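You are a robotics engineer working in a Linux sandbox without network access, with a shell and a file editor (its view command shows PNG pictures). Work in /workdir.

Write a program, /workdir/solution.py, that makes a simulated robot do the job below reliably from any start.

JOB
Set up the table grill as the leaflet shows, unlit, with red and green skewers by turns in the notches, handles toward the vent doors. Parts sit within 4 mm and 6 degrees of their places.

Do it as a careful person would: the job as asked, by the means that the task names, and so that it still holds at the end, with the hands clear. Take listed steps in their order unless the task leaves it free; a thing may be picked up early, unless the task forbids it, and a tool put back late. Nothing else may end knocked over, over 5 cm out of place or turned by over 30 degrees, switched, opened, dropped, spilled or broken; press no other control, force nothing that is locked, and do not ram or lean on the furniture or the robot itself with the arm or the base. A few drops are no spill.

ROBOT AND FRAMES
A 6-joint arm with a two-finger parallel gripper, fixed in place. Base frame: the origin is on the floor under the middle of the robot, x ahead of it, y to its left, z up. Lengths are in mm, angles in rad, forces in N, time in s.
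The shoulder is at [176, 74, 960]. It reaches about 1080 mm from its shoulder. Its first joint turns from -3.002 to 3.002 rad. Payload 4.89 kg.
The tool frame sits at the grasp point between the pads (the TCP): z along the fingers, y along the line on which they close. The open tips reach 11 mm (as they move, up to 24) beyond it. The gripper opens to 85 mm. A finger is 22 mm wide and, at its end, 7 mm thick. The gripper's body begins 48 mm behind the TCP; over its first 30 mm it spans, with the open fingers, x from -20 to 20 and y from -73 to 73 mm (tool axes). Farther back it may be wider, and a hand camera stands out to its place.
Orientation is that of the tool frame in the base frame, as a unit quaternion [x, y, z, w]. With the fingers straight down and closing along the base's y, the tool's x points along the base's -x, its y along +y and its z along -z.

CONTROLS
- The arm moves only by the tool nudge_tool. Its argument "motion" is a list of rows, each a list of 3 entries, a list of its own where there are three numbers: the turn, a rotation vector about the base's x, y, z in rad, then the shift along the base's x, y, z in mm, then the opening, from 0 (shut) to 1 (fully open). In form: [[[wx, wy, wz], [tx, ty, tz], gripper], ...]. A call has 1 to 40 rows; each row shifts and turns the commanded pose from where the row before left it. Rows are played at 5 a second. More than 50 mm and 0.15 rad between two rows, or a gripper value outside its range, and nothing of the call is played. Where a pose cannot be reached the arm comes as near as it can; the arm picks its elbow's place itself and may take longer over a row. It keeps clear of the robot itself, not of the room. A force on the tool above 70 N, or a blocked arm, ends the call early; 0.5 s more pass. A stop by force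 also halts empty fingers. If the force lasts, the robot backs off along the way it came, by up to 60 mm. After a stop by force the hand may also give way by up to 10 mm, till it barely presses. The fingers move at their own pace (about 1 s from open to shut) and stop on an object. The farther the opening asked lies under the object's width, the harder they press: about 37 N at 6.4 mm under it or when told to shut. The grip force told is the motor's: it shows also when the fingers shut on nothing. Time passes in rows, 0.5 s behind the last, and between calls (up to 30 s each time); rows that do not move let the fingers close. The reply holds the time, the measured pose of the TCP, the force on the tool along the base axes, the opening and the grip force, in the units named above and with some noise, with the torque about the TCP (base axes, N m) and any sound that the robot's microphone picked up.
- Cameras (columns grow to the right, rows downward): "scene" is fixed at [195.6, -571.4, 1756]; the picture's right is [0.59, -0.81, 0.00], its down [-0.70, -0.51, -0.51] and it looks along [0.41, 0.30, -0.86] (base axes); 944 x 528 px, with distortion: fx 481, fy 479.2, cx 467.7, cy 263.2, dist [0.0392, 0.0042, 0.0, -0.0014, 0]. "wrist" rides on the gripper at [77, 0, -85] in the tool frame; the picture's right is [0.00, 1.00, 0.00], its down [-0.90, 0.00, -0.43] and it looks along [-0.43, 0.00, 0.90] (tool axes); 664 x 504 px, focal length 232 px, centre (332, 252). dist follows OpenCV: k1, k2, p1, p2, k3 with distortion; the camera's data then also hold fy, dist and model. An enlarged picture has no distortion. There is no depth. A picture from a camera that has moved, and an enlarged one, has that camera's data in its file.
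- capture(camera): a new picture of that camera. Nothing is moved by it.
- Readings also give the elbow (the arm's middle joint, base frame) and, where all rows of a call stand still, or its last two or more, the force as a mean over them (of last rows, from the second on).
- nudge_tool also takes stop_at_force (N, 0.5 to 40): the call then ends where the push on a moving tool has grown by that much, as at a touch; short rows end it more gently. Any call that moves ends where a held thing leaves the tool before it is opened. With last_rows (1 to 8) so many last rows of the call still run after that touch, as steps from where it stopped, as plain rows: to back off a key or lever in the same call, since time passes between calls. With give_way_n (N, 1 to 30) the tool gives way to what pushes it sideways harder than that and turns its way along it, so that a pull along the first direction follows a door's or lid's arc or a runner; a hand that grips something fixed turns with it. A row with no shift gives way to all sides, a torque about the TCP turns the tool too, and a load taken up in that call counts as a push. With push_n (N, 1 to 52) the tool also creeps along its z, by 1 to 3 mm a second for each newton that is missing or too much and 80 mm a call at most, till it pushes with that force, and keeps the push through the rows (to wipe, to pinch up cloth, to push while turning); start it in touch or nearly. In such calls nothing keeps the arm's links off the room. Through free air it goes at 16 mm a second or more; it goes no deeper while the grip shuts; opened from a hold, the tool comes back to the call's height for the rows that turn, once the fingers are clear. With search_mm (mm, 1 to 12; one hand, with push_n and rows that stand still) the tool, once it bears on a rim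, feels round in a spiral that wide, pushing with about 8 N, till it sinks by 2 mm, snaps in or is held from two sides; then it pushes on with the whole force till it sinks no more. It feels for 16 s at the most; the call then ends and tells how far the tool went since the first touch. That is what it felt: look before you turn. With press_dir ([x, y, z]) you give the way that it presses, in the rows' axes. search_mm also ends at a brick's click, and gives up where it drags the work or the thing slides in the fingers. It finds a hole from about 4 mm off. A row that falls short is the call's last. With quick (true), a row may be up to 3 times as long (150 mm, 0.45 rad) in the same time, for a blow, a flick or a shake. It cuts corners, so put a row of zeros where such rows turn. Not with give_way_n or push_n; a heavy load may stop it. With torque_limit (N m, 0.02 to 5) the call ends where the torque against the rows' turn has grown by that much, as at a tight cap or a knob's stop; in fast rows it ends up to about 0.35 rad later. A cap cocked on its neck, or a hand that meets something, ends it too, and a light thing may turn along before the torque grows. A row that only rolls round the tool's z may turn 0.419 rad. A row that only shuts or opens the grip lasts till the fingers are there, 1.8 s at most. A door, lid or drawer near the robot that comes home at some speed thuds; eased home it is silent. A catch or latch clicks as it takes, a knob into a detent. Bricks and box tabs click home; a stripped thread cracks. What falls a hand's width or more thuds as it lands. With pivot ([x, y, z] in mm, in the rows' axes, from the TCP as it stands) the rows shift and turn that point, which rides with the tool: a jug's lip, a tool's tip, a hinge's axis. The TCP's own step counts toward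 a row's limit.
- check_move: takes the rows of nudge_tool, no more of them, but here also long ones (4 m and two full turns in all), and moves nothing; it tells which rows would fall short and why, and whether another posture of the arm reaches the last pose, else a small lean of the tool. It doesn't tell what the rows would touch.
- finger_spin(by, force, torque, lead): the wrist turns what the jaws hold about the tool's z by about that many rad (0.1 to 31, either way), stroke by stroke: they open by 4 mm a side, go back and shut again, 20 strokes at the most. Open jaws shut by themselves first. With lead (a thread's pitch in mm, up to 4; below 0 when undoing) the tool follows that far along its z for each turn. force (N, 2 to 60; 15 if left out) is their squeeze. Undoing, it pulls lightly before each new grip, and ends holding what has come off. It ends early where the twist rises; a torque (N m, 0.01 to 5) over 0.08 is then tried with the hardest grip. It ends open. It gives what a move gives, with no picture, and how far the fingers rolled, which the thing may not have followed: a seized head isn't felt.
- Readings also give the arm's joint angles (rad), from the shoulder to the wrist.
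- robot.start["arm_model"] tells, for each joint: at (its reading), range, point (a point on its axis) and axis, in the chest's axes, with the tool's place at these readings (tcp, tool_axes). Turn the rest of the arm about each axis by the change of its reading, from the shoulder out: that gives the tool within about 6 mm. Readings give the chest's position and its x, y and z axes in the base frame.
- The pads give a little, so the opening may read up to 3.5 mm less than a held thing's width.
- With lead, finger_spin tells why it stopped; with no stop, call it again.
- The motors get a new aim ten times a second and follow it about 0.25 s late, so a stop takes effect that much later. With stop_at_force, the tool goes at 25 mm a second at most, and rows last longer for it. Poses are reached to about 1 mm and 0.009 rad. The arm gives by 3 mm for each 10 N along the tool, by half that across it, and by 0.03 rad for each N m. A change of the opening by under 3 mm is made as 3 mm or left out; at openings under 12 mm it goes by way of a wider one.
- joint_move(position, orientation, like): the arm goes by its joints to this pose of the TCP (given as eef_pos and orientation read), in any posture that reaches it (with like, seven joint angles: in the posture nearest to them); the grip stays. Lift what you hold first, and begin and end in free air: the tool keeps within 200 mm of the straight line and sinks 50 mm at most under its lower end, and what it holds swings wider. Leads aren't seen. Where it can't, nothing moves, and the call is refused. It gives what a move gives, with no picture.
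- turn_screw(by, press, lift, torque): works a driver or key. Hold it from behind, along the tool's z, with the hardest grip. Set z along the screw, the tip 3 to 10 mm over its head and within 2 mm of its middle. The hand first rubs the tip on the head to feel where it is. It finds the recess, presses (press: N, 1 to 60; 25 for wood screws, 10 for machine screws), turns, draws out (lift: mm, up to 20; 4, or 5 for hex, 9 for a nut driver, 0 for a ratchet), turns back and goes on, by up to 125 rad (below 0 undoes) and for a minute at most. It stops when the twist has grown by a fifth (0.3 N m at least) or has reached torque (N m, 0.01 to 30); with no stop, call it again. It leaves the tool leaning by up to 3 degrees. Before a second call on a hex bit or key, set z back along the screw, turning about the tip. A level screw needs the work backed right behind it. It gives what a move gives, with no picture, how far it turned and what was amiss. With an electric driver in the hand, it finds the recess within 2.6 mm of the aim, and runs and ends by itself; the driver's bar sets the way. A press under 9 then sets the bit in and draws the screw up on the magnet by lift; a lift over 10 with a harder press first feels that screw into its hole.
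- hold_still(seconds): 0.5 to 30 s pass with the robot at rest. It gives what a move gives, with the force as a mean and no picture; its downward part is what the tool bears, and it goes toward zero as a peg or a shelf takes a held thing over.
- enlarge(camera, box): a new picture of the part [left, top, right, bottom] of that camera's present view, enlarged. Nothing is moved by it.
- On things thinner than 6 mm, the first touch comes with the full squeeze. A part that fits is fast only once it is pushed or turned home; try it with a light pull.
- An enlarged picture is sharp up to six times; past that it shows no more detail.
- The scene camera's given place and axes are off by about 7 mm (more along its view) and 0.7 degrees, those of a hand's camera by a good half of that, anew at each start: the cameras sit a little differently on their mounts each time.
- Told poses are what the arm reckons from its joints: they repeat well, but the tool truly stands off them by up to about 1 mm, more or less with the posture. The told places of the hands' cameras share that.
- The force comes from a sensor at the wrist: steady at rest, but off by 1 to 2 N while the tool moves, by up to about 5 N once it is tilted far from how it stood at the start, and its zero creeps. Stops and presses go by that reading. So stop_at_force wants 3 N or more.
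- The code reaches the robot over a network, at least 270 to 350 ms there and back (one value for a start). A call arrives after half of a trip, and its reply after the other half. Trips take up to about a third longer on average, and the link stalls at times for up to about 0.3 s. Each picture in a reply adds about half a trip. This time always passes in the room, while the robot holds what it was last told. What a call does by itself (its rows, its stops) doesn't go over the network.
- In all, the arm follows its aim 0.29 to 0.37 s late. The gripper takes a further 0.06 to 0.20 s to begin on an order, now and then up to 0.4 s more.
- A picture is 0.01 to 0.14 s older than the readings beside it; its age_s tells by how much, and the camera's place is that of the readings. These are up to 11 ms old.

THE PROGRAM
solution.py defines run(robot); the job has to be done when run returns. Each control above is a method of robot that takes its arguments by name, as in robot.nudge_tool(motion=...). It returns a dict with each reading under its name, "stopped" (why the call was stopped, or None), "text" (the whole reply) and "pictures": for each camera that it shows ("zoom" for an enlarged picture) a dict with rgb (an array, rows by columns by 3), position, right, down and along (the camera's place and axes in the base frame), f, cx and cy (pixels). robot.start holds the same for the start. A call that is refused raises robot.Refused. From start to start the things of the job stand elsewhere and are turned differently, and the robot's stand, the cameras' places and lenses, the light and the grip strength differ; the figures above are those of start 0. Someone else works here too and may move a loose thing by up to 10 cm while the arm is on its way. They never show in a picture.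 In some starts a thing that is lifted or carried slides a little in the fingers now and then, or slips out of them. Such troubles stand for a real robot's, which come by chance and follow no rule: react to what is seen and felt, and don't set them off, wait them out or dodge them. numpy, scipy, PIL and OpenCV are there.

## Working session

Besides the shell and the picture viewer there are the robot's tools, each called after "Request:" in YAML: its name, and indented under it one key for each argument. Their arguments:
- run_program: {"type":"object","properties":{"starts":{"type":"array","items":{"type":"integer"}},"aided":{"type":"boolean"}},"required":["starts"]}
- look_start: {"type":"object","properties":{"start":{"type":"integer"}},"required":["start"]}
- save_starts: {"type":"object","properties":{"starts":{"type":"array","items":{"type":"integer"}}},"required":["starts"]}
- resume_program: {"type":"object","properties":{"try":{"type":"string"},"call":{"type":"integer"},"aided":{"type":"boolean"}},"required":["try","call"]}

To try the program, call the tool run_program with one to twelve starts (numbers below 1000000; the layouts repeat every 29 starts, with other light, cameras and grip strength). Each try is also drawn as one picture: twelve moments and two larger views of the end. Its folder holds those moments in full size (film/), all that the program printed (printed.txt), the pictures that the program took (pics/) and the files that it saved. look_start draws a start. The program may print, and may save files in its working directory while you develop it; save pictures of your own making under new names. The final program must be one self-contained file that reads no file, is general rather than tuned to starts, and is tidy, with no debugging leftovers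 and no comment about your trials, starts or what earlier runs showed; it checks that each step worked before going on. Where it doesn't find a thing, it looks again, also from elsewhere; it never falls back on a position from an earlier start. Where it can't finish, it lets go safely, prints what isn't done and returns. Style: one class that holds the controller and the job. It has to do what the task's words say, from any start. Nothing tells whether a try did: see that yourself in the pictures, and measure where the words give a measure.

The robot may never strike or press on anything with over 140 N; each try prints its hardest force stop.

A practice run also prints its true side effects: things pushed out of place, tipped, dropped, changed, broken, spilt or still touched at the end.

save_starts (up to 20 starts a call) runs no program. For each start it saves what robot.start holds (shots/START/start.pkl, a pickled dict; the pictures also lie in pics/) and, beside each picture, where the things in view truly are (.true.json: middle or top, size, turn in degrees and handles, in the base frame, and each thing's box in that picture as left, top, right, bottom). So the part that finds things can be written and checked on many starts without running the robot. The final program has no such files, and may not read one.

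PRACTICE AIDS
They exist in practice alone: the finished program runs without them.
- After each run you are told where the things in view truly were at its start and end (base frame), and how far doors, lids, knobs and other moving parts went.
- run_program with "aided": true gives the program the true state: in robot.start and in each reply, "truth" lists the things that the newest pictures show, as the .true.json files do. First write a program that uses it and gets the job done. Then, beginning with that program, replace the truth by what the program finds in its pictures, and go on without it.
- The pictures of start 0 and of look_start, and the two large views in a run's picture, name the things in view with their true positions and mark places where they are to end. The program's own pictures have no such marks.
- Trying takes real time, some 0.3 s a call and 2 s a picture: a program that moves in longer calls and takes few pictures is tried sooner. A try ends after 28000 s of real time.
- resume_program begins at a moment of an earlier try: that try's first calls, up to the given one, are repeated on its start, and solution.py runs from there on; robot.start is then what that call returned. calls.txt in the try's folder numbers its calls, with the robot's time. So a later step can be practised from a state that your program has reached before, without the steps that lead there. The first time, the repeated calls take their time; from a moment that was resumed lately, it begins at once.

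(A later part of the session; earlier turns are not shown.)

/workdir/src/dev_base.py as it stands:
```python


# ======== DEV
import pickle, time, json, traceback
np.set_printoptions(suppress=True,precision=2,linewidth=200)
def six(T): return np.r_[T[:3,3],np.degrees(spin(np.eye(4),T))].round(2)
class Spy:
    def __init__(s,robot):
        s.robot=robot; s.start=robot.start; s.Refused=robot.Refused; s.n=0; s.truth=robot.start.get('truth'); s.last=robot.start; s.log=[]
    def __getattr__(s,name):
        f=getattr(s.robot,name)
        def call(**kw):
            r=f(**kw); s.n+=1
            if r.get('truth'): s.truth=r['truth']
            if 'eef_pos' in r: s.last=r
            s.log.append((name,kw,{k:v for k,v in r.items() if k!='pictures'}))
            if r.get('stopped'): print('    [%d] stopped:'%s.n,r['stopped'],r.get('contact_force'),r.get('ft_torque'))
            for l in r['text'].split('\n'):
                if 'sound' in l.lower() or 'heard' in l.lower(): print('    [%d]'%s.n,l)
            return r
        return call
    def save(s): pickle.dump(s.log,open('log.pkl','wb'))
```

```bash
cd /workdir; ls; ls src tmp runs | head -100; wc -l src/*.py; cat build.sh; cat src/a_models.py
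```

```text
__pycache__
build.sh
pics
runs
shots
solution.py
src
start0
tmp
runs:
002_start0
004_start3
005_start3
006_start3
007_start0
007_start7
008_start0
008_start10
008_start16
008_start18
008_start2
008_start4
008_start6
008_start7

src:
a_models.py
b_vision.py
c_job.py
dev_base.py

tmp:
P.pkl
P2.pkl
a.png
b.png
base.py
c1.py
c2.py
c3.py
c4.py
c5.py
c6.py
c7.py
cal3.pkl
dev.py
e1.py
leaflet.png
m.png
m0.png
m1.png
meas.py
mont.py
o1.txt
o2.txt
rect.py
sh.py
t1.py
t2.py
t3.py
t4.py
t5.py
t6.py
t7.py
tab.py
  435 src/a_models.py
  316 src/b_vision.py
  233 src/c_job.py
   22 src/dev_base.py
 1006 total
#!/bin/bash
# build.sh [dev tail]: joins the sources into solution.py
cd /workdir; cat src/a_models.py src/b_vision.py src/c_job.py > solution.py
if [ -n "$1" ]; then cat src/dev_base.py "$1" >> solution.py; fi
python3 -m py_compile solution.py && wc -l solution.py
"""Sets up the table grill as its leaflet shows.

Every part has a wire model that is found in the hand camera's pictures and fitted to their edges.
Grasps and paths are checked against the fitted models, tight fits are felt home, and each part is
looked at again once it is let go. Lengths are in mm; poses are 4x4 matrices in the base frame.
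"""
import functools
import itertools
from types import SimpleNamespace as Record

import cv2
import numpy as np
from numpy.linalg import inv, norm
from scipy.spatial import ConvexHull
from scipy.spatial.transform import Rotation

UP = np.array([0.0, 0.0, 1.0])
SIDES = (-1, 1)


# ---------------------------------------------------------------- poses

def pose(axes=np.eye(3), place=(0, 0, 0)):
    result = np.eye(4)
    result[:3, :3], result[:3, 3] = axes, place
    return result


def shift(x=0.0, y=0.0, z=0.0):
    return pose(place=(x, y, z))


def twist(six):
    """The pose of a shift (mm) and a rotation vector (rad)."""
    return pose(cv2.Rodrigues(np.array(six[3:], float))[0], six[:3])


def turn(axis, degrees):
    return twist(np.r_[0, 0, 0, np.eye(3)["xyz".index(axis)] * np.radians(degrees)])


def carry(frame, points):
    return np.asarray(points, float) @ frame[:3, :3].T + frame[:3, 3]


def spin(a, b):
    """The rotation vector that turns pose a into pose b."""
    return Rotation.from_matrix(b[:3, :3] @ a[:3, :3].T).as_rotvec()


def apart(a, b):
    """Millimetres and degrees between two poses."""
    cosine = ((a[:3, :3] * b[:3, :3]).sum() - 1) / 2
    return norm(a[:3, 3] - b[:3, 3]), np.degrees(np.arccos(np.clip(cosine, -1, 1)))


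def slant(direction):
    """Degrees between a unit vector and the vertical."""
    return np.degrees(np.arccos(np.clip(direction[2], -1, 1)))


def heading(direction):
    return np.degrees(np.arctan2(direction[1], direction[0]))


def unit(vectors):
    return vectors / np.maximum(norm(vectors, axis=-1, keepdims=True), 1e-9)


DOWN = turn("y", 180)


# ---------------------------------------------------------------- convex bodies

def block(x0, x1, y0, y1, z0, z1):
    return np.array(list(itertools.product((x0, x1), (y0, y1), (z0, z1))), float)


def drum(radius, z0, z1, sides=16):
    angles = np.arange(sides) * 2 * np.pi / sides
    return np.array([(radius * np.cos(a), radius * np.sin(a), z) for z in (z0, z1) for a in angles])


def solid(bodies):
    """The faces of some convex bodies, each given by its corners."""
    faces = [np.unique(ConvexHull(body).equations.round(5) + 0.0, axis=0) for body in bodies]
    return Record(planes=np.vstack(faces), first=np.cumsum([0] + [len(f) for f in faces[:-1]]))


def skin(bodies, step):
    """Points on the surface of some convex bodies."""
    points = []
    for body in bodies:
        for a, b, c in body[ConvexHull(body).simplices]:
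            count = int(max(norm(a - b), norm(b - c), norm(c - a)) / step) + 1
            i, j = np.triu_indices(count + 1)
            points.append(a + np.outer(i, b - a) / count + np.outer(count - j, c - a) / count)
    points = np.vstack(points)
    keep = np.unique(np.round(points / (0.6 * step)), axis=0, return_index=True)[1]
    return np.vstack([points[keep], *bodies])


def depths(body, points):
    """How far each point is outside a solid (below 0: inside)."""
    heights = points @ body.planes[:, :3].T + body.planes[:, 3]
    return np.maximum.reduceat(heights, body.first, axis=1).min(1)


def hides(body, points, eye, slack):
    """Which of the points a solid, shrunk by slack, hides from the eye."""
    heights = points @ body.planes[:, :3].T + body.planes[:, 3] + slack
    rates = body.planes[:, :3] @ eye + body.planes[:, 3] + slack - heights
    times = -heights / np.where(np.abs(rates) < 1e-9, 1e-9, rates)
    enter = np.maximum.reduceat(np.where(rates <= -1e-9, times, 0), body.first, axis=1)
    leave = np.minimum.reduceat(np.where(rates > -1e-9, times, 1), body.first, axis=1)
    return (np.maximum(enter, 0) < np.minimum(leave, 1)).any(1)


# ---------------------------------------------------------------- wire models
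# An edge point is a row: place, direction, and the radius of the rod whose outline it marks.

def line(a, b, step=5.0, radius=0.0):
    a, b = np.array(a, float), np.array(b, float)
    count = max(2, int(norm(b - a) / step))
    places = a + np.outer((np.arange(count) + 0.75) / (count + 0.5), b - a)
    return np.c_[places, np.tile(unit(b - a), (count, 1)), np.full(count, radius)]


def rod(a, b, radius, step=5.0):
    return np.vstack([line(a, b, step, side * radius) for side in SIDES])


def loop(corners, step=5.0):
    return np.vstack([line(a, b, step) for a, b in zip(corners, np.roll(corners, 1, axis=0))])


def oblong(x0, x1, y0, y1, z, step=5.0):
    return loop([(x0, y0, z), (x1, y0, z), (x1, y1, z), (x0, y1, z)], step)


def cage(x0, x1, y0, y1, z0, z1, step=5.0):
    posts = [line((x, y, z0), (x, y, z1), step) for x in (x0, x1) for y in (y0, y1)]
    return np.vstack([oblong(x0, x1, y0, y1, z0, step), oblong(x0, x1, y0, y1, z1, step), *posts])


def hoop(frame, radius, count=32):
    a = np.arange(count) * 2 * np.pi / count
    outward, along = np.c_[np.cos(a), np.sin(a), 0 * a], np.c_[-np.sin(a), np.cos(a), 0 * a]
    return np.c_[carry(frame, radius * outward), along @ frame[:3, :3].T, 0 * a]


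def patch(colour, xs, ys, zs):
    return [(colour, point) for point in itertools.product(xs, ys, zs)]


def model(edges, bodies, spots=(), rests=(np.eye(4),), twins=(np.eye(4),), span=360, skin_step=5.0):
    """rests: the ways it lies on a top; twins: turns that leave it as it is; span: its distinct yaws."""
    corners = np.vstack(bodies)
    middle = (corners.min(0) + corners.max(0)) / 2
    return Record(edges=np.vstack(edges), bodies=bodies, solid=solid(bodies), skin=skin(bodies, skin_step),
                  corners=corners, middle=middle, half=corners.max(0) - middle,
                  radius=norm(corners - middle, axis=1).max(),
                  colours=[c for c, _ in spots], spots=np.array([p for _, p in spots], float).reshape(-1, 3),
                  rests=rests, twins=twins, span=span)


HALF_TURN = (np.eye(4), turn("z", 180))
RIM = 110.0
MAT_THICKNESS = 8.0
NOTCHES = (-95, -57, -19, 19, 57, 95)


def grill_model():
    """Origin under the middle of the body, x along it, the vent doors toward -y."""
    edges = [hoop(shift(0, 107.4, 85.7), 27.9), hoop(shift(0, 107.4, 85.7), 24.0)]
    bodies = [block(-135, 135, -77, 77, 0, 28), carry(shift(0, 107.4), drum(22, 61, 65.7))]
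    for k in range(12):
        bodies.append(carry(shift(0, 107.4) @ turn("z", 30 * k), block(24.2, 27.5, -7, 7, 78, 85.7)))
    for s in SIDES:
        edges += [line((-110, s * 53.9, RIM), (110, s * 53.9, RIM), 7),
                  line((s * 110.3, -40, RIM), (s * 110.3, 40, RIM), 5)]
        bodies += [block(-135, 135, s * 54, s * 77, 0, RIM), block(s * 124.4, s * 135, -77, 77, 0, RIM),
                   block(s * 110.3, s * 135, -40, 40, 0, RIM), block(s * 110.3, s * 135, -77, 77, 0, 100),
                   block(s * 60 - 32.7, s * 60 + 32.7, -86.4, -76, 22, 26)]
        for z in (91.8, 81.9, 21.8):
            edges += [line((-118, s * 77.6, z), (118, s * 77.6, z), 12),
                      line((s * 135.7, -60, z), (s * 135.7, 60, z), 12)]
        for t in SIDES:
            lip, inner, outer = (s * 60 + t * x for x in (21.0, 29.0, 32.7))
            edges += [line((s * 119.9, t * 77.6, 25), (s * 119.9, t * 77.6, 80), 8),
                      line((s * 135.7, t * 62.2, 25), (s * 135.7, t * 62.2, 80), 8),
                      oblong(s * 110.3, s * 124.2, t * 40, t * 53, RIM, 4)[3:],
                      line((outer, -86.4, 61.7), (outer, -78, 61.7), 3),
                      line((inner, -82.6, 61.7), (inner, -78, 61.7), 3),
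                      line((lip, -82.6, 61.7), (inner, -82.6, 61.7), 3),
                      line((outer, -86.4, 25), (outer, -86.4, 60), 7),
                      line((lip, -86.4, 30), (lip, -86.4, 60), 7)]
            bodies += [block(inner, outer, -86.4, -76, 22, 61.7), block(lip, outer, -86.4, -82.6, 22, 61.7)]
    return model(edges, bodies, skin_step=20)


def rim_model():
    """The grill as it looks from afar."""
    edges = [oblong(-134.6, 134.6, -76.8, 76.8, 108, 10), oblong(-110.3, 110.3, -54, 54, RIM, 10),
             hoop(shift(0, 107.4, 85.7), 27.9, 16)]
    spots = patch("cream", range(-120, 121, 40), (-66, 66), [RIM]) + patch("cream", (-123, 123), (-25, 25), [RIM])
    return model(edges, [block(-134, 134, -76, 76, 0, 107)], spots + patch("dark", (-8, 8), (107, 118), [66]),
                 skin_step=40)


def pan_model():
    bodies = [block(-109, 109, -52, 52, 0, 2), block(-20, 20, -6, 6, 2, 20)]
    for s in SIDES:
        bodies += [block(-109, 109, s * 50.5, s * 52, 0, 22), block(s * 107.5, s * 109, -52, 52, 0, 22)]
    edges = [oblong(-108.3, 108.3, -51.5, 51.5, 21.8), oblong(-19.6, 19.6, -5.6, 5.6, 19.7, 6)]
    return model(edges, bodies, twins=HALF_TURN, span=180, skin_step=7)


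def grate_model():
    edges = [cage(-108.8, 108.8, -51.8, 51.8, 0, 4.7, 8), oblong(-5.7, 5.7, -19.8, 19.8, 22.5, 7)]
    for k, s, t in itertools.product(range(-6, 7), SIDES, SIDES):
        edges.append(line((k * 14.57 + s * 3.1, t * 6, 4.7), (k * 14.57 + s * 3.1, t * 42, 4.7), 18))
    spots = patch("dark", range(-90, 91, 45), (-48, 0, 48), [5]) + patch("dark", (-105, 105), (-25, 25), [5])
    return model(edges, [block(-109, 109, -52, 52, 0, 5), block(-6, 6, -20, 20, 5, 23)], spots,
                 twins=HALF_TURN, span=180, skin_step=7)


def log_model():
    body = drum(15.5, -40, 40, 6)[:, [2, 0, 1]]
    edges = [loop(body[:6]), loop(body[6:])] + [line(a, b) for a, b in zip(body[:6], body[6:])]
    spots = patch("dark", (-33, -11, 11, 33), (-11, 11), [7.8]) + patch("dark", (-33, 0, 33), [0], [13.4])
    twins = [half @ turn("x", 60 * k) for half in HALF_TURN for k in range(6)]
    return model(edges, [body], spots, [shift(z=13.4)], twins, 180)


def on_knob(degrees, z=0.0):
    """A door that lies on its knob, the plate rising by so many degrees toward its top edge."""
    return shift(0, 24, z + 1.3) @ turn("x", 90 - degrees)


ON_BACK = shift(0, -27, 1.5) @ turn("x", -90)


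def door_model():
    """Origin in the middle of the plate's lower edge, the knob toward -y."""
    edges = [cage(-27.9, 27.9, -1.3, 1.3, 0.1, 53.8, 4), cage(-7.5, 7.5, -21, -1.5, 37.5, 52.5, 5)]
    for x, y in itertools.product((-12, 0, 12), (-1.5, 1.5)):
        edges.append(loop([(x - 2.4, y, 8), (x + 2.4, y, 8), (x + 2.4, y, 28), (x - 2.4, y, 28)], 5))
    spots = patch("brass", (-21, 21), (-1.5, 1.5), (6, 20, 34, 48)) + patch("brass", (-8, 8), [1.5], (35, 47))
    spots += patch("knob", (-4, 4), [-21.5], (41, 49)) + patch("knob", (-4, 4), (-9, -17), [53])
    rests = [on_knob(28), on_knob(17), on_knob(38, -8), on_knob(28, -8), on_knob(0, 20), on_knob(-13, 24), ON_BACK,
             np.eye(4)]
    return model(edges, [block(-28, 28, -1.5, 1.5, 0, 54), block(-8, 8, -21.5, -1.5, 37, 53)], spots, rests,
                 skin_step=4)


def rail_model():
    ends = [-124] + [x + s * 6.7 for x in NOTCHES for s in SIDES] + [124]
    edges = [oblong(a, b, -6, 6, 22, 4) for a, b in zip(ends[::2], ends[1::2])]
    edges += [oblong(-124, 124, -6, 6, 0, 16)] + [line((x, y, 0), (x, y, 22)) for x in (-124, 124) for y in (-6, 6)]
    edges += [line((x, y, 13), (x + s * 6.7, y, 22)) for x in NOTCHES for s in SIDES for y in (-6, 6)]
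    bodies = [block(-124, 124, -6, 6, 0, 13)] + [block(a, b, -6, 6, 0, 22) for a, b in zip(ends[::2], ends[1::2])]
    return model(edges, bodies, twins=HALF_TURN, span=180)


def pot_model():
    edges = [hoop(shift(z=52), 22.9), hoop(shift(z=52), 20.7), hoop(shift(z=1.5), 22.9),
             rod((0, 0, 4), (0, 0, 50), 23, 4)]
    spots = [("brown", p) for p in drum(22, 52, 52, 8)[:8]] + [("brown", p) for p in drum(23, 15, 35, 8)]
    return model(edges, [drum(23, 0, 52)], spots, [np.eye(4), shift(0, 6, -2) @ turn("x", 16)],
                 [turn("z", a) for a in range(0, 360, 15)])


def skewer_model(colour):
    """Origin in the middle of the food, the tip toward +y."""
    edges = [oblong(-4.35, 4.35, -113.6, -81.3, 0.7, 3), rod((0, -80, 0), (0, -33, 0), 1.4),
             rod((0, 34, 0), (0, 60, 0), 0.7)]
    bodies = [block(-4.35, 4.35, -113.6, -81.3, -1.2, 1.2), block(-0.7, 0.7, -82, 71, -0.7, 0.7)]
    spots = patch("wood", [0], (-108, -98, -88), [1.2])
    for y, tint in ((-21.6, colour), (0, "red"), (21.6, colour)):
        if tint == "red":
            edges.append(cage(-10.2, 10.2, y - 10.2, y + 10.2, -9.3, 9.3))
            bodies.append(block(-10.3, 10.3, y - 10.3, y + 10.3, -9.6, 9.6))
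        else:
            edges += [hoop(shift(x, y) @ turn("y", 90), 9.6, 12) for x in (-10.7, 10.7)]
            edges.append(rod((-10, y, 0), (10, y, 0), 9.8))
            bodies.append(carry(shift(y=y) @ turn("y", 90), drum(9.8, -10.8, 10.8, 8)))
        spots += patch(tint, (-5, 5), (y - 4, y + 4), [9.6])
    return model(edges, bodies, spots, [shift(z=10)], (np.eye(4), turn("y", 180)))


def mat_model():
    """The heat board with its two slotted stands for the doors."""
    edges, bodies = [oblong(-440, 440, -165, 165, -1, 30)], [block(-440, 440, -165, 165, -MAT_THICKNESS, 0)]
    for x in (-385, -295):
        edges.append(oblong(x - 32.5, x + 32.5, -131.2, -120.8, 22, 8))
        bodies += [block(x - 33, x + 33, -126 + s * 2, -126 + s * 5.5, 0, 22) for s in SIDES]
    spots = patch("grey", range(-425, 426, 85), (-155, 155), [0]) + patch("wood", (-455, 455), (-100, 0, 100), [-8])
    shape = model(edges, bodies, spots, skin_step=200)
    shape.skin = skin(bodies[1:], 6)
    return shape


def leaflet_model():
    """Origin in the middle of the sheet's lower edge."""
    sheet = turn("x", -38)
    corners = carry(sheet, [(-210, 0, 297), (-210, 0, 0), (210, 0, 0), (210, 0, 297)])
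    edges = [line(corners[1], corners[2], 10)] + [line(carry(sheet, (x, 0, 0)), carry(sheet, (x, 0, 70)))
                                                  for x in (-210, 210)]
    spots = [("white", p) for p in carry(sheet, [(x, 0, 16) for x in range(-190, 191, 38)])]
    spots += patch("wood", range(-190, 191, 76), [-12], [0])
    return model(edges, [np.vstack([corners, [(-210, 200, 0), (210, 200, 0)]])], spots,
                 [shift(z=-MAT_THICKNESS)], skin_step=200)


MODELS = {"grill": grill_model(), "rim": rim_model(), "mat": mat_model(), "leaflet": leaflet_model(),
          "ash pan": pan_model(), "fire grate": grate_model(), "log": log_model(),
          "vent door": door_model(), "rail": rail_model(), "glaze pot": pot_model(),
          "red skewer": skewer_model("red"), "green skewer": skewer_model("green")}


# ---------------------------------------------------------------- the hand

FULL_OPENING = 85.0
CAMERA = shift(77, 0, -85) @ turn("y", -25.5) @ turn("z", 90)


def tip_reach(width):
    """How far the finger tips stand beyond the TCP at this opening."""
    return np.sqrt(57.5 ** 2 - (width / 2 - 5.5) ** 2) - 33.0


def link(a, b, radius, half_depth):
    """A finger link between two pivots (y, z) of the tool frame."""
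    ends = drum(radius, -half_depth, half_depth, 8)[:, [2, 0, 1]]
    return np.vstack([ends + (0, *a), ends + (0, *b)])


@functools.lru_cache(maxsize=None)
def hand_model(width):
    y, tip = width / 2, tip_reach(width)
    swing = 0.8 * (1 - width / FULL_OPENING)
    knuckle = (30.6 + 31.7 * np.cos(swing - 0.12), -83.5 + 31.7 * np.sin(swing - 0.12))
    elbow, root = (y + 24.3, tip - 50.5), (y + 7.5, tip - 44.5)
    finger = [np.vstack([block(-11, 11, y, y + 6.7, tip - 37.5, tip - 3), block(-8, 8, y, y + 6.7, tip - 3, tip)]),
              np.vstack([block(-7.5, 7.5, y, y + 11.5, tip - 6, tip - 7),
                         block(-7.5, 7.5, y, y + 13.5, tip - 12, tip - 43)]),
              link(root, elbow, 6.3, 13.5), link(elbow, knuckle, 6.3, 13.5), link(root, (13.2, -77.5), 6.5, 19.5)]
    fingers = [body * (1, s, 1) for body in finger for s in SIDES]
    palm = [np.vstack([block(-19, 19, -22, 22, -48, -49), block(-19, 19, -42, 42, -75, -100)]),
            drum(39, -200, -100), block(-56, -33, -22, 22, -122, -82), block(38, 76, -6, 6, -126, -100),
            carry(CAMERA, block(-14, 14, -14, 14, -27, -1))]
    points = np.vstack([skin(fingers[:4], 4), skin(fingers[4:], 7), skin(palm, 12)])
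    return Record(bodies=fingers + palm[:1], cover=solid(fingers + palm[:1]), solid=solid(fingers + palm),
                  skin=points, corners=np.vstack(fingers + palm))


# ---------------------------------------------------------------- the arm

UPPER_ARM, FOREARM, SIDESTEP, WRIST_LINK, HAND_LENGTH, WRIST_RADIUS = 425.0, 392.0, 134.0, 100.0, 242.0, 62.0


def posture(tool, shoulder):
    """The elbow's bend, the wrist's roll and the wrist joints' places at a pose; None if it is out of reach."""
    x, z = tool[:3, 0], tool[:3, 2]
    wrist = tool[:3, 3] - HAND_LENGTH * z - shoulder
    distance = np.hypot(*wrist[:2])
    if distance < 2 * SIDESTEP:
        return None
    pan = np.arctan2(wrist[1], wrist[0]) - np.arcsin(SIDESTEP / distance)
    ahead, aside = np.array([np.cos(pan), np.sin(pan), 0]), np.array([-np.sin(pan), np.cos(pan), 0])
    axis = unit(np.cross(aside, z))
    joint = wrist + WRIST_LINK * axis
    cosine = ((joint @ ahead) ** 2 + joint[2] ** 2 - UPPER_ARM ** 2 - FOREARM ** 2) / (2 * UPPER_ARM * FOREARM)
    bend, roll = np.arccos(np.clip(cosine, -1, 1)), np.arctan2(np.cross(axis, x) @ z, axis @ x)
    if not 0.28 < bend < 2.6 or abs(roll) > 2.88 or abs(aside @ z) > 0.85 or abs(pan) > 2.9:
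        return None
    return Record(bend=bend, roll=roll, joints=shoulder + np.array([wrist, joint, joint - SIDESTEP * aside]))


def crossings(start, goal):
    """Ways between two poses on which a level thing stays level, the shorter turn first."""
    x, y, z, w = Rotation.from_matrix(goal[:3, :3] @ start[:3, :3].T).as_quat()
    yaw = (np.degrees(2 * np.arctan2(z, w)) + 180) % 360 - 180
    tilt, step = spin(start, turn("z", -yaw) @ goal), goal[:3, 3] - start[:3, 3]
    for timing, degrees in itertools.product((1, 3, 1 / 3), (yaw, yaw - np.copysign(360, yaw))):
        count = int(max(norm(step) / 40, (abs(degrees) + np.degrees(norm(tilt))) / 7.5) * max(timing, 1 / timing)) + 2
        shares = [(t ** max(1, 1 / timing), t ** max(1, timing)) for t in np.linspace(0, 1, count)]
        yield [pose((turn("z", degrees * turned) @ twist(np.r_[0, 0, 0, tilt * turned]) @ start)[:3, :3],
                    start[:3, 3] + moved * step) for moved, turned in shares]


def raised(frame, height):
    return shift(z=height) @ frame


# ---------------------------------------------------------------- grips and seats

def pinches(width, centres, yaws=(0, 180), leans=(0,), reaches=(5,), rolls=(0,), best_lean=0, cost=0.0):
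    """Tool poses in a part's frame, the tips so far past a centre; a rolled grip rights the part as it shuts."""
    grips = []
    for (rank, centre), yaw, lean, reach, roll in itertools.product(enumerate(centres), yaws, leans, reaches, rolls):
        frame = shift(*centre) @ turn("z", yaw) @ turn("y", lean)
        hand = DOWN @ shift(z=reach - tip_reach(width))
        price = cost + 0.3 * rank + 0.03 * abs(lean - best_lean) + 0.15 * (reaches[0] - reach) + 0.06 * abs(roll)
        grips.append(Record(held=frame @ hand, taken=frame @ turn("x", roll) @ hand, width=width, cost=price))
    return grips


LEANS = (0, -10, 10, -20, 20, -30, 30, -40, 40)
SKEWER_GRIPS = pinches(8.7, [(0, -95, 0), (0, -101, 0)], (90, -90), LEANS, (5, 3.5, 2))
GRIPS = {
    "ash pan": (pinches(12, [(0, 0, 12)], (0, 180), LEANS, (6.5, 4.5, 2.5))
                + pinches(40, [(0, 0, 12)], (90, -90), LEANS, (6.5, 4.5, 2.5), cost=1.0)),
    "fire grate": (pinches(12, [(0, 0, 15)], (90, -90), LEANS, (6.5, 4.5, 2.5))
                   + pinches(40, [(0, 0, 15)], (0, 180), LEANS, (6.5, 4.5, 2.5), cost=1.0)),
    "log": pinches(31, [(0, 0, 0), (-12, 0, 0), (12, 0, 0)], (0, 180), LEANS[:7], (5, 3.5)),
    "vent door": pinches(16, [(0, -14, 45)], [-90], (12, 20, 28, 35, 42, 50), (6, 4, 2), best_lean=28),
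    "rail": pinches(12, [(x, 0, 16) for x in (0, -38, 38)], (0, 180), LEANS[:5], (4.5, 2.5), (0, -8, 8, -14, 14, -20, 20)),
    "glaze pot": pinches(46, [(0, 0, 40)], range(0, 360, 30), LEANS[:5], (14, 8)),
    "red skewer": SKEWER_GRIPS, "green skewer": SKEWER_GRIPS}
EDGE_GRIPS = pinches(56, [(0, 0, 44), (0, 0, 36)], (90, -90), (-45, -35, -25, -15, 15, 25, 35, 45), (9, 6, 3))


def step(kind, seat, mouth, tight=False, standoff=0.0):
    """A part's seat in the grill; its fit begins so far above it, and it comes down at a standoff in y."""
    return Record(kind=kind, seat=seat, mouth=mouth, tight=tight, standoff=standoff)


STEPS = [step("ash pan", shift(z=28), 82, True), step("fire grate", shift(z=50), 60, True),
         *[step("log", shift(x, y, 68.5), 55) for y in (20.5, -20.5) for x in (-58, 58)],
         *[step("vent door", shift(x, -79.8, 26), 36, True, -10) for x in (-60, 60)],
         *[step("rail", shift(0, y, 100), 10, True) for y in (46.5, -46.5)],
         step("glaze pot", shift(0, 107.4, 65.7), 20, True, 6),
         *[step(("red skewer", "green skewer")[k % 2], shift(x, 0, 115.5), 14) for k, x in enumerate(NOTCHES)]]
```

```bash
cd /workdir; cat src/b_vision.py
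```

```text
# ---------------------------------------------------------------- pictures

def make_view(picture, mount=np.eye(4), width=None):
    """A picture with its camera; a hand camera's comes with its mount's error and the jaws' opening."""
    rgb, f = np.ascontiguousarray(picture["rgb"], np.uint8), float(picture["f"])
    centre = np.array([picture["cx"], picture["cy"]], float) - 0.5
    if picture.get("dist") is not None:
        lens, plain = ([[f, 0, centre[0]], [0, fy, centre[1]], [0, 0, 1]] for fy in (picture.get("fy", f), f))
        rgb = cv2.undistort(rgb, np.array(lens), np.array(picture["dist"], float), None, np.array(plain))
    left, _, right = np.linalg.svd(np.c_[picture["right"], picture["down"], picture["along"]])
    told = pose(left @ right, picture["position"])
    image = cv2.GaussianBlur(255 * (rgb / np.float32(255)) ** 0.7, (0, 0), 0.8)
    slopes = [cv2.Sobel(image, cv2.CV_32F, dx, 1 - dx, scale=1 / 8) for dx in (1, 0)]
    grain = float(np.median(norm(slopes[0][::3, ::3], axis=2)))
    view = Record(rgb=rgb, image=image, slopes=slopes, grain=grain, f=f, centre=centre, told=told,
                  camera=told @ mount, tool=None if width is None else told @ inv(CAMERA), width=width, tints=None)
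    view.free = free_pixels(view)
    return view


def project(view, points):
    local = carry(inv(view.camera), points)
    return view.f * local[..., :2] / np.maximum(local[..., 2:], 1.0) + view.centre


def blank(mask, view, bodies, frame):
    for body in bodies:
        outline = cv2.convexHull(np.clip(project(view, carry(frame, body)), -2e4, 2e4).astype(np.int32))
        cv2.fillConvexPoly(mask, outline, 0)


def free_pixels(view):
    """Where the hand is not in the picture."""
    mask = np.ones(view.rgb.shape[:2], np.uint8)
    if view.tool is not None:
        blank(mask, view, hand_model(round(view.width)).bodies, view.tool)
    return cv2.erode(mask, np.ones((9, 9)), borderValue=0, borderType=cv2.BORDER_CONSTANT)


def tints(view):
    """For each colour that a model names, where the picture shows it."""
    if view.tints is None:
        r, g, b = np.moveaxis(cv2.GaussianBlur(view.rgb.astype(np.float32), (0, 0), 1.0) + 4, 2, 0)
        light = (r + g + b) / 3
        usual = np.percentile(light[::4, ::4], 70)
        plain = (np.abs(r / g - 1) < 0.17) & (np.abs(b / g - 1) < 0.2)
        masks = {"red": (r > 1.7 * g) & (b > 0.7 * g), "green": (g > 1.05 * r) & (g > 1.35 * b),
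                 "brown": (r > 1.25 * g) & (r > 1.35 * b) & (light < 0.85 * usual),
                 "knob": (r > 1.03 * b) & (b > 0.68 * g) & (light < 0.9 * usual),
                 "brass": (b < 0.5 * g) & (r < 1.6 * g) & (r > g),
                 "wood": (r > 1.03 * g) & (r < 1.6 * g) & (b < 0.82 * g) & (b > 0.35 * g),
                 "cream": (r > 1.03 * g) & (r < 1.35 * g) & (b < 0.95 * g) & (b > 0.66 * g) & (light > usual),
                 "dark": (light < 0.6 * usual) & (r < 1.35 * g), "grey": plain & (light > 0.4 * usual),
                 "white": plain & (light > usual)}
        view.tints = {name: mask.astype(np.uint8) for name, mask in masks.items()}
    return view.tints


def sample(image, pixels):
    pixels = pixels.astype(np.float32)
    return cv2.remap(image, pixels[..., 0], pixels[..., 1], cv2.INTER_LINEAR, borderMode=cv2.BORDER_REPLICATE)


def in_sight(view, points, covers):
    """Which points the picture shows; covers are (solid, pose, slack)."""
    pixels = project(view, points)
    size = np.array(view.rgb.shape[1::-1])
    seen = (pixels > 5).all(1) & (pixels < size - 6).all(1)
    if view.tool is not None:
        covers = [*covers, (hand_model(round(view.width)).cover, view.tool, -1.2)]
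    for body, frame, slack in covers:
        if seen.any():
            back = inv(frame)
            seen[seen] = ~hides(body, carry(back, points[seen]), carry(back, view.camera[:3, 3]), slack)
    return seen


def outline(edges, frame, eye):
    """Places and directions of a model's edge points as the eye sees them."""
    points, along = carry(frame, edges[:, :3]), edges[:, 3:6] @ frame[:3, :3].T
    across = np.cross(along, unit(eye - points))
    return points + edges[:, 6:] * unit(across), along, norm(across, axis=1) > 0.3


def match(view, edges, frame, covers, reach):
    """For each edge point in sight, the likeliest edge of the picture within reach (mm) across it."""
    points, along, usable = outline(edges, frame, view.camera[:3, 3])
    usable[usable] = in_sight(view, points[usable], covers)
    if usable.sum() < 3:
        return None
    points, along = points[usable], along[usable]
    pixels = project(view, points)
    along = unit(project(view, points + along) - pixels)
    normal = along[:, ::-1] * (1, -1)
    scale = carry(inv(view.camera), points)[:, 2] / view.f
    span = np.maximum(reach / scale, 2.0)
    step = max(0.5, span.max() / 24)
    offsets = step * np.arange(-int(span.max() / step) - 2, int(span.max() / step) + 3)
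    across = lengthwise = 0
    for slide in (-2, 0, 2):
        grid = pixels[:, None] + offsets[:, None] * normal[:, None] + slide * along[:, None]
        dx, dy = sample(view.slopes[0], grid), sample(view.slopes[1], grid)
        across = across + (dx * normal[:, None, :1] + dy * normal[:, None, 1:]) / 3
        lengthwise = lengthwise + (dx * along[:, None, :1] + dy * along[:, None, 1:]) / 3
    slope = norm(across, axis=2)
    clean = np.clip((slope - 1.5 * norm(lengthwise, axis=2) - 1.5 * view.grain) / (4 + 2 * view.grain), 0, None)
    peaks = (slope[:, 1:-1] >= slope[:, 2:]) & (slope[:, 1:-1] >= slope[:, :-2])
    merit = peaks * clean[:, 1:-1] ** 0.4 * np.exp(-(offsets[1:-1] / span[:, None]) ** 2)
    rows, best = np.arange(len(points)), merit.argmax(1) + 1
    before, top, after = (slope[rows, best + k] for k in (-1, 0, 1))
    found = offsets[best] + step * np.clip((before - after) / np.minimum(2 * (before + after - 2 * top), -1e-6), -1, 1)
    return Record(view=view, points=carry(inv(frame), points), normal=normal, scale=scale, offset=found,
                  pixels=pixels + found[:, None] * normal, trust=np.minimum(clean[rows, best], 1) * (merit.max(1) > 0))


def misfit(found, frame, reach):
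    """Points, their misses (mm), each miss's gradient by the point's place, and robust weights."""
    view, points = found.view, carry(frame, found.points)
    miss = ((project(view, points) - found.pixels) * found.normal).sum(1) * found.scale
    local = carry(inv(view.camera), points)
    slope = np.c_[found.normal, -(found.normal * local[:, :2]).sum(1) / local[:, 2]] @ view.camera[:3, :3].T
    noise = np.hypot(0.2, 0.4 * found.scale)
    weight = found.trust / (1 + (miss / np.maximum(reach / 3, noise)) ** 2) / noise ** 2
    return points, miss, slope, weight * min(1.0, 40 / len(miss))


def jacobian(points, slope, frame):
    """How the misses change with a twist of the points about this frame's axes."""
    return np.c_[slope @ frame[:3, :3], np.cross(points - frame[:3, 3], slope) @ frame[:3, :3]]


def firmness(spread):
    """The prior of a twist that is known to within so many mm and degrees."""
    return np.diag(1 / np.r_[spread[:3], np.radians(spread[3:])] ** 2)


def refine(shape, start, views, covers, spread, reaches=(4, 2.5, 1.5, 1), axes=None):
    """Fits a model to the pictures; spread is the doubt in its start pose, about the frame axes."""
    if axes is None:
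        axes = shift(*carry(start, shape.middle))
    prior, change, frame = firmness(spread), np.zeros(6), start
    for reach in reaches:
        found = [match(view, shape.edges, frame, [(shape.solid, frame, 0.6), *covers], reach) for view in views]
        for _ in range(3):
            normal, gradient = prior.copy(), prior @ change
            for item in filter(None, found):
                points, miss, slope, weight = misfit(item, frame, reach)
                rows = jacobian(points, slope, pose(axes[:3, :3], carry(axes, change[:3])))
                normal += rows.T @ (rows * weight[:, None])
                gradient += rows.T @ (weight * miss)
            change = change - np.linalg.solve(normal, gradient)
            frame = axes @ twist(change) @ inv(axes) @ start
    return frame


def agreement(shape, frame, views, covers):
    """0 to 1: how well the pictures show the model at this pose, by its edges and its colours."""
    covers = [(shape.solid, frame, 0.6), *covers]
    hits, tinted = [], []
    for view in views:
        found = match(view, shape.edges, frame, covers, 1.0)
        if found is not None:
            hits += list(found.trust * np.exp(-(found.offset / np.hypot(1.0, 0.8 / found.scale)) ** 2))
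        if len(shape.spots):
            spots = carry(frame, shape.spots)
            pixels = project(view, spots).round().astype(int)
            tinted += [tints(view)[shape.colours[i]][pixels[i, 1], pixels[i, 0]]
                       for i in np.flatnonzero(in_sight(view, spots, covers))]
    edge_share = sum(hits) / (len(hits) + 10)
    return edge_share * (0.4 + 0.6 * np.mean(tinted)) if tinted else edge_share


# ---------------------------------------------------------------- searching a top

BINS = 12
LATTICE = np.array(list(itertools.product(np.linspace(-0.8, 0.8, 5), repeat=3)))


def make_chart(views, ground, area, cell=2.5, masked=(), margin=135):
    """The pictures laid on the level planes over an area (x0, x1, y0, y1) of the ground frame."""
    rim = int(margin / cell)
    size = np.array([(area[1] - area[0]) / cell, (area[3] - area[2]) / cell], int) + 1
    masks = [view.free.copy() for view in views]
    for mask, view in zip(masks, views):
        for bodies, frame in masked:
            blank(mask, view, bodies, frame)
    return Record(views=views, masks=masks, ground=ground, cell=cell, size=size, rim=rim, layers={},
                  corner=np.array(area[::2], float))


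def layer(chart, height):
    """Maps of the edges by direction and of the colours, for things at this height."""
    if height not in chart.layers:
        size = tuple(int(n) for n in chart.size + 2 * chart.rim)
        fine, cell = (2 * size[0], 2 * size[1]), chart.cell / 2
        origin = chart.corner - chart.rim * chart.cell - cell / 2
        grid = np.array([[cell, 0, origin[0]], [0, cell, origin[1]], [0, 0, height], [0, 0, 1]])
        maps, count = {}, np.full(size[::-1], 0.02, np.float32)
        for view, mask in zip(chart.views, chart.masks):
            lens = np.array([[view.f, 0, view.centre[0]], [0, view.f, view.centre[1]], [0, 0, 1]])
            warp = lens @ (inv(view.camera) @ chart.ground @ grid)[:3]
            lay = functools.partial(cv2.warpPerspective, M=warp, dsize=fine,
                                    flags=cv2.INTER_LINEAR | cv2.WARP_INVERSE_MAP)
            shrink = functools.partial(cv2.resize, dsize=size, interpolation=cv2.INTER_AREA)
            pixels = cell * view.f / max(view.camera[2, 3] - chart.ground[2, 3] - height, 50)
            image = lay(cv2.GaussianBlur(view.image, (0, 0), max(0.3, 0.45 * pixels)))
            dx, dy = (cv2.Sobel(image, cv2.CV_32F, k, 1 - k, scale=1 / 8) for k in (1, 0))
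            xx, xy, yy = (cv2.transform(a * b, np.ones((1, 3))) for a, b in ((dx, dx), (dx, dy), (dy, dy)))
            strength = np.clip(np.sqrt(xx + yy) / (7 * min(1, pixels) ** 0.7) - 0.3, 0, 1)
            angle = np.arctan2(2 * xy, xx - yy) / 2
            valid = shrink(lay(mask).astype(np.float32))
            count += valid
            for k in range(BINS):
                off = np.abs((angle - np.float32((k / BINS - 0.5) * np.pi)) % np.float32(np.pi) - np.float32(np.pi / 2))
                answer = cv2.dilate(strength * np.clip(1.6 - off * 4, 0, 1), np.ones((3, 3)))
                maps[k] = maps.get(k, 0) + valid * shrink(answer)
            for name, tint in tints(view).items():
                maps[name] = maps.get(name, 0) + valid * shrink(lay(tint).astype(np.float32))
        chart.layers[height] = {key: (total + 0.005) / count for key, total in maps.items()}
    return chart.layers[height]


def template(shape, rest):
    """The level edges and the coloured spots of a resting model that show from above."""
    def shown(points):
        eyes = [carry(inv(rest), (300 * x, 300 * y, 2000)) for x in SIDES for y in SIDES]
        return ~np.any([hides(shape.solid, carry(inv(rest), points), eye, 0.6) for eye in eyes], axis=0)
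    points, along, usable = outline(shape.edges, rest, 1e5 * UP)
    keep = np.flatnonzero(usable & (np.abs(along[:, 2]) < 0.7) & shown(points))
    keep = keep[np.linspace(0, len(keep) - 1, min(len(keep), 72)).astype(int)]
    spots = carry(rest, shape.spots)
    lit = np.flatnonzero(shown(spots)) if len(spots) else []
    return points[keep], np.arctan2(along[keep, 0], -along[keep, 1]), spots[lit], [shape.colours[i] for i in lit]


def sweep(shape, chart, count, floors=(0,), variants=1):
    """The likeliest places of a model that rests on one of the floors, with some variants of each."""
    width, height = chart.size
    step = np.clip(np.degrees(2 * chart.cell / shape.radius), 2, 10)
    guesses = []
    for floor, rest in itertools.product(floors, shape.rests):
        rest = shift(z=floor) @ rest
        rest = shift(*-carry(rest, shape.middle)[:2]) @ rest
        points, normals, spots, colours = template(shape, rest)
        places = np.vstack([points, spots])
        layers = [layer(chart, 8 * round((z - 4) / 8) + 4) for z in places[:, 2]]
        for yaw in np.arange(0, shape.span, step):
            cells = np.clip(np.round(carry(turn("z", yaw), places)[:, :2] / chart.cell).astype(int) + chart.rim,
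                            0, 2 * chart.rim)
            keys = [*np.round((normals + np.radians(yaw)) * BINS / np.pi).astype(int) % BINS, *colours]
            totals = np.zeros((2, height, width), np.float32)
            for index, ((i, j), key, maps) in enumerate(zip(cells, keys, layers)):
                totals[int(index >= len(points))] += maps[key][j:j + height, i:i + width]
            score = totals[0] / len(points)
            if colours:
                score *= 0.3 + 0.7 * totals[1] / len(colours)
            peaks = np.flatnonzero((score >= cv2.dilate(score, np.ones((5, 5)))) & (score > 0.5 * score.max()))
            for peak in peaks[np.argsort(-score.flat[peaks])[:3 * count + 2]]:
                place = chart.corner + chart.cell * np.array([peak % width, peak // width])
                guesses.append((score.flat[peak], place, yaw, rest))
    groups = []
    for score, place, yaw, rest in sorted(guesses, key=lambda guess: -guess[0])[:1500]:
        guess = Record(shape=shape, score=score, frame=chart.ground @ shift(*place) @ turn("z", yaw) @ rest)
        group = next((group for group in groups if overlap(guess, group[0])), None)
        if group is None:
            if len(groups) == count:
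                break
            groups.append([guess])
        elif len(group) < variants and all(mm > 7 or degrees > 10 for mm, degrees in
                                           (offset(shape, guess.frame, other.frame) for other in group)):
            group.append(guess)
    return [guess for group in groups for guess in group]


def nearest_twin(shape, frame, other):
    """The pose that puts the model where frame does and is turned the least from other."""
    return max((frame @ twin for twin in shape.twins), key=lambda t: (t[:3, :3] * other[:3, :3]).sum())


def offset(shape, frame, other):
    """Millimetres and degrees by which a model at one pose is off another."""
    twin = nearest_twin(shape, frame, other)
    return norm(carry(twin, shape.middle) - carry(other, shape.middle)), apart(twin, other)[1]


def overlap(a, b):
    """Whether two things that were seen would have to share their room."""
    into = inv(b.frame) @ a.frame
    if norm(carry(into, a.shape.middle) - b.shape.middle) > a.shape.radius + b.shape.radius:
        return False
    inside = np.abs(carry(into, a.shape.middle + a.shape.half * LATTICE) - b.shape.middle) < b.shape.half
    around = np.abs(carry(inv(into), b.shape.middle + b.shape.half * LATTICE) - a.shape.middle) < a.shape.half
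    return max(inside.all(1).mean(), around.all(1).mean()) > 0.12


def calibrate(views, grill, mount, reaches):
    """Fits the level grill's pose and the hand camera's mount together."""
    shape = MODELS["grill"]
    prior = np.zeros((12, 12))
    prior[:6, :6], prior[6:, 6:] = firmness([50, 50, 50, 1e-4, 1e-4, 20]), firmness([6, 6, 6, 0.6, 0.6, 0.6])
    for reach in reaches:
        found = [match(view, shape.edges, grill, [(shape.solid, grill, 0.6)], reach) for view in views]
        for _ in range(4):
            normal, gradient = prior.copy(), prior @ np.r_[np.zeros(6), mount[:3, 3], spin(np.eye(4), mount)]
            for item in filter(None, found):
                points, miss, slope, weight = misfit(item, grill, reach)
                rows = np.c_[jacobian(points, slope, grill), -jacobian(points, slope, item.view.camera)]
                normal += rows.T @ (rows * weight[:, None])
                gradient += rows.T @ (weight * miss)
            change = -np.linalg.solve(normal, gradient)
            grill, mount = grill @ twist(change[:6]), mount @ twist(change[6:])
            for view in views:
                view.camera = view.told @ mount
    return grill, mount
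```

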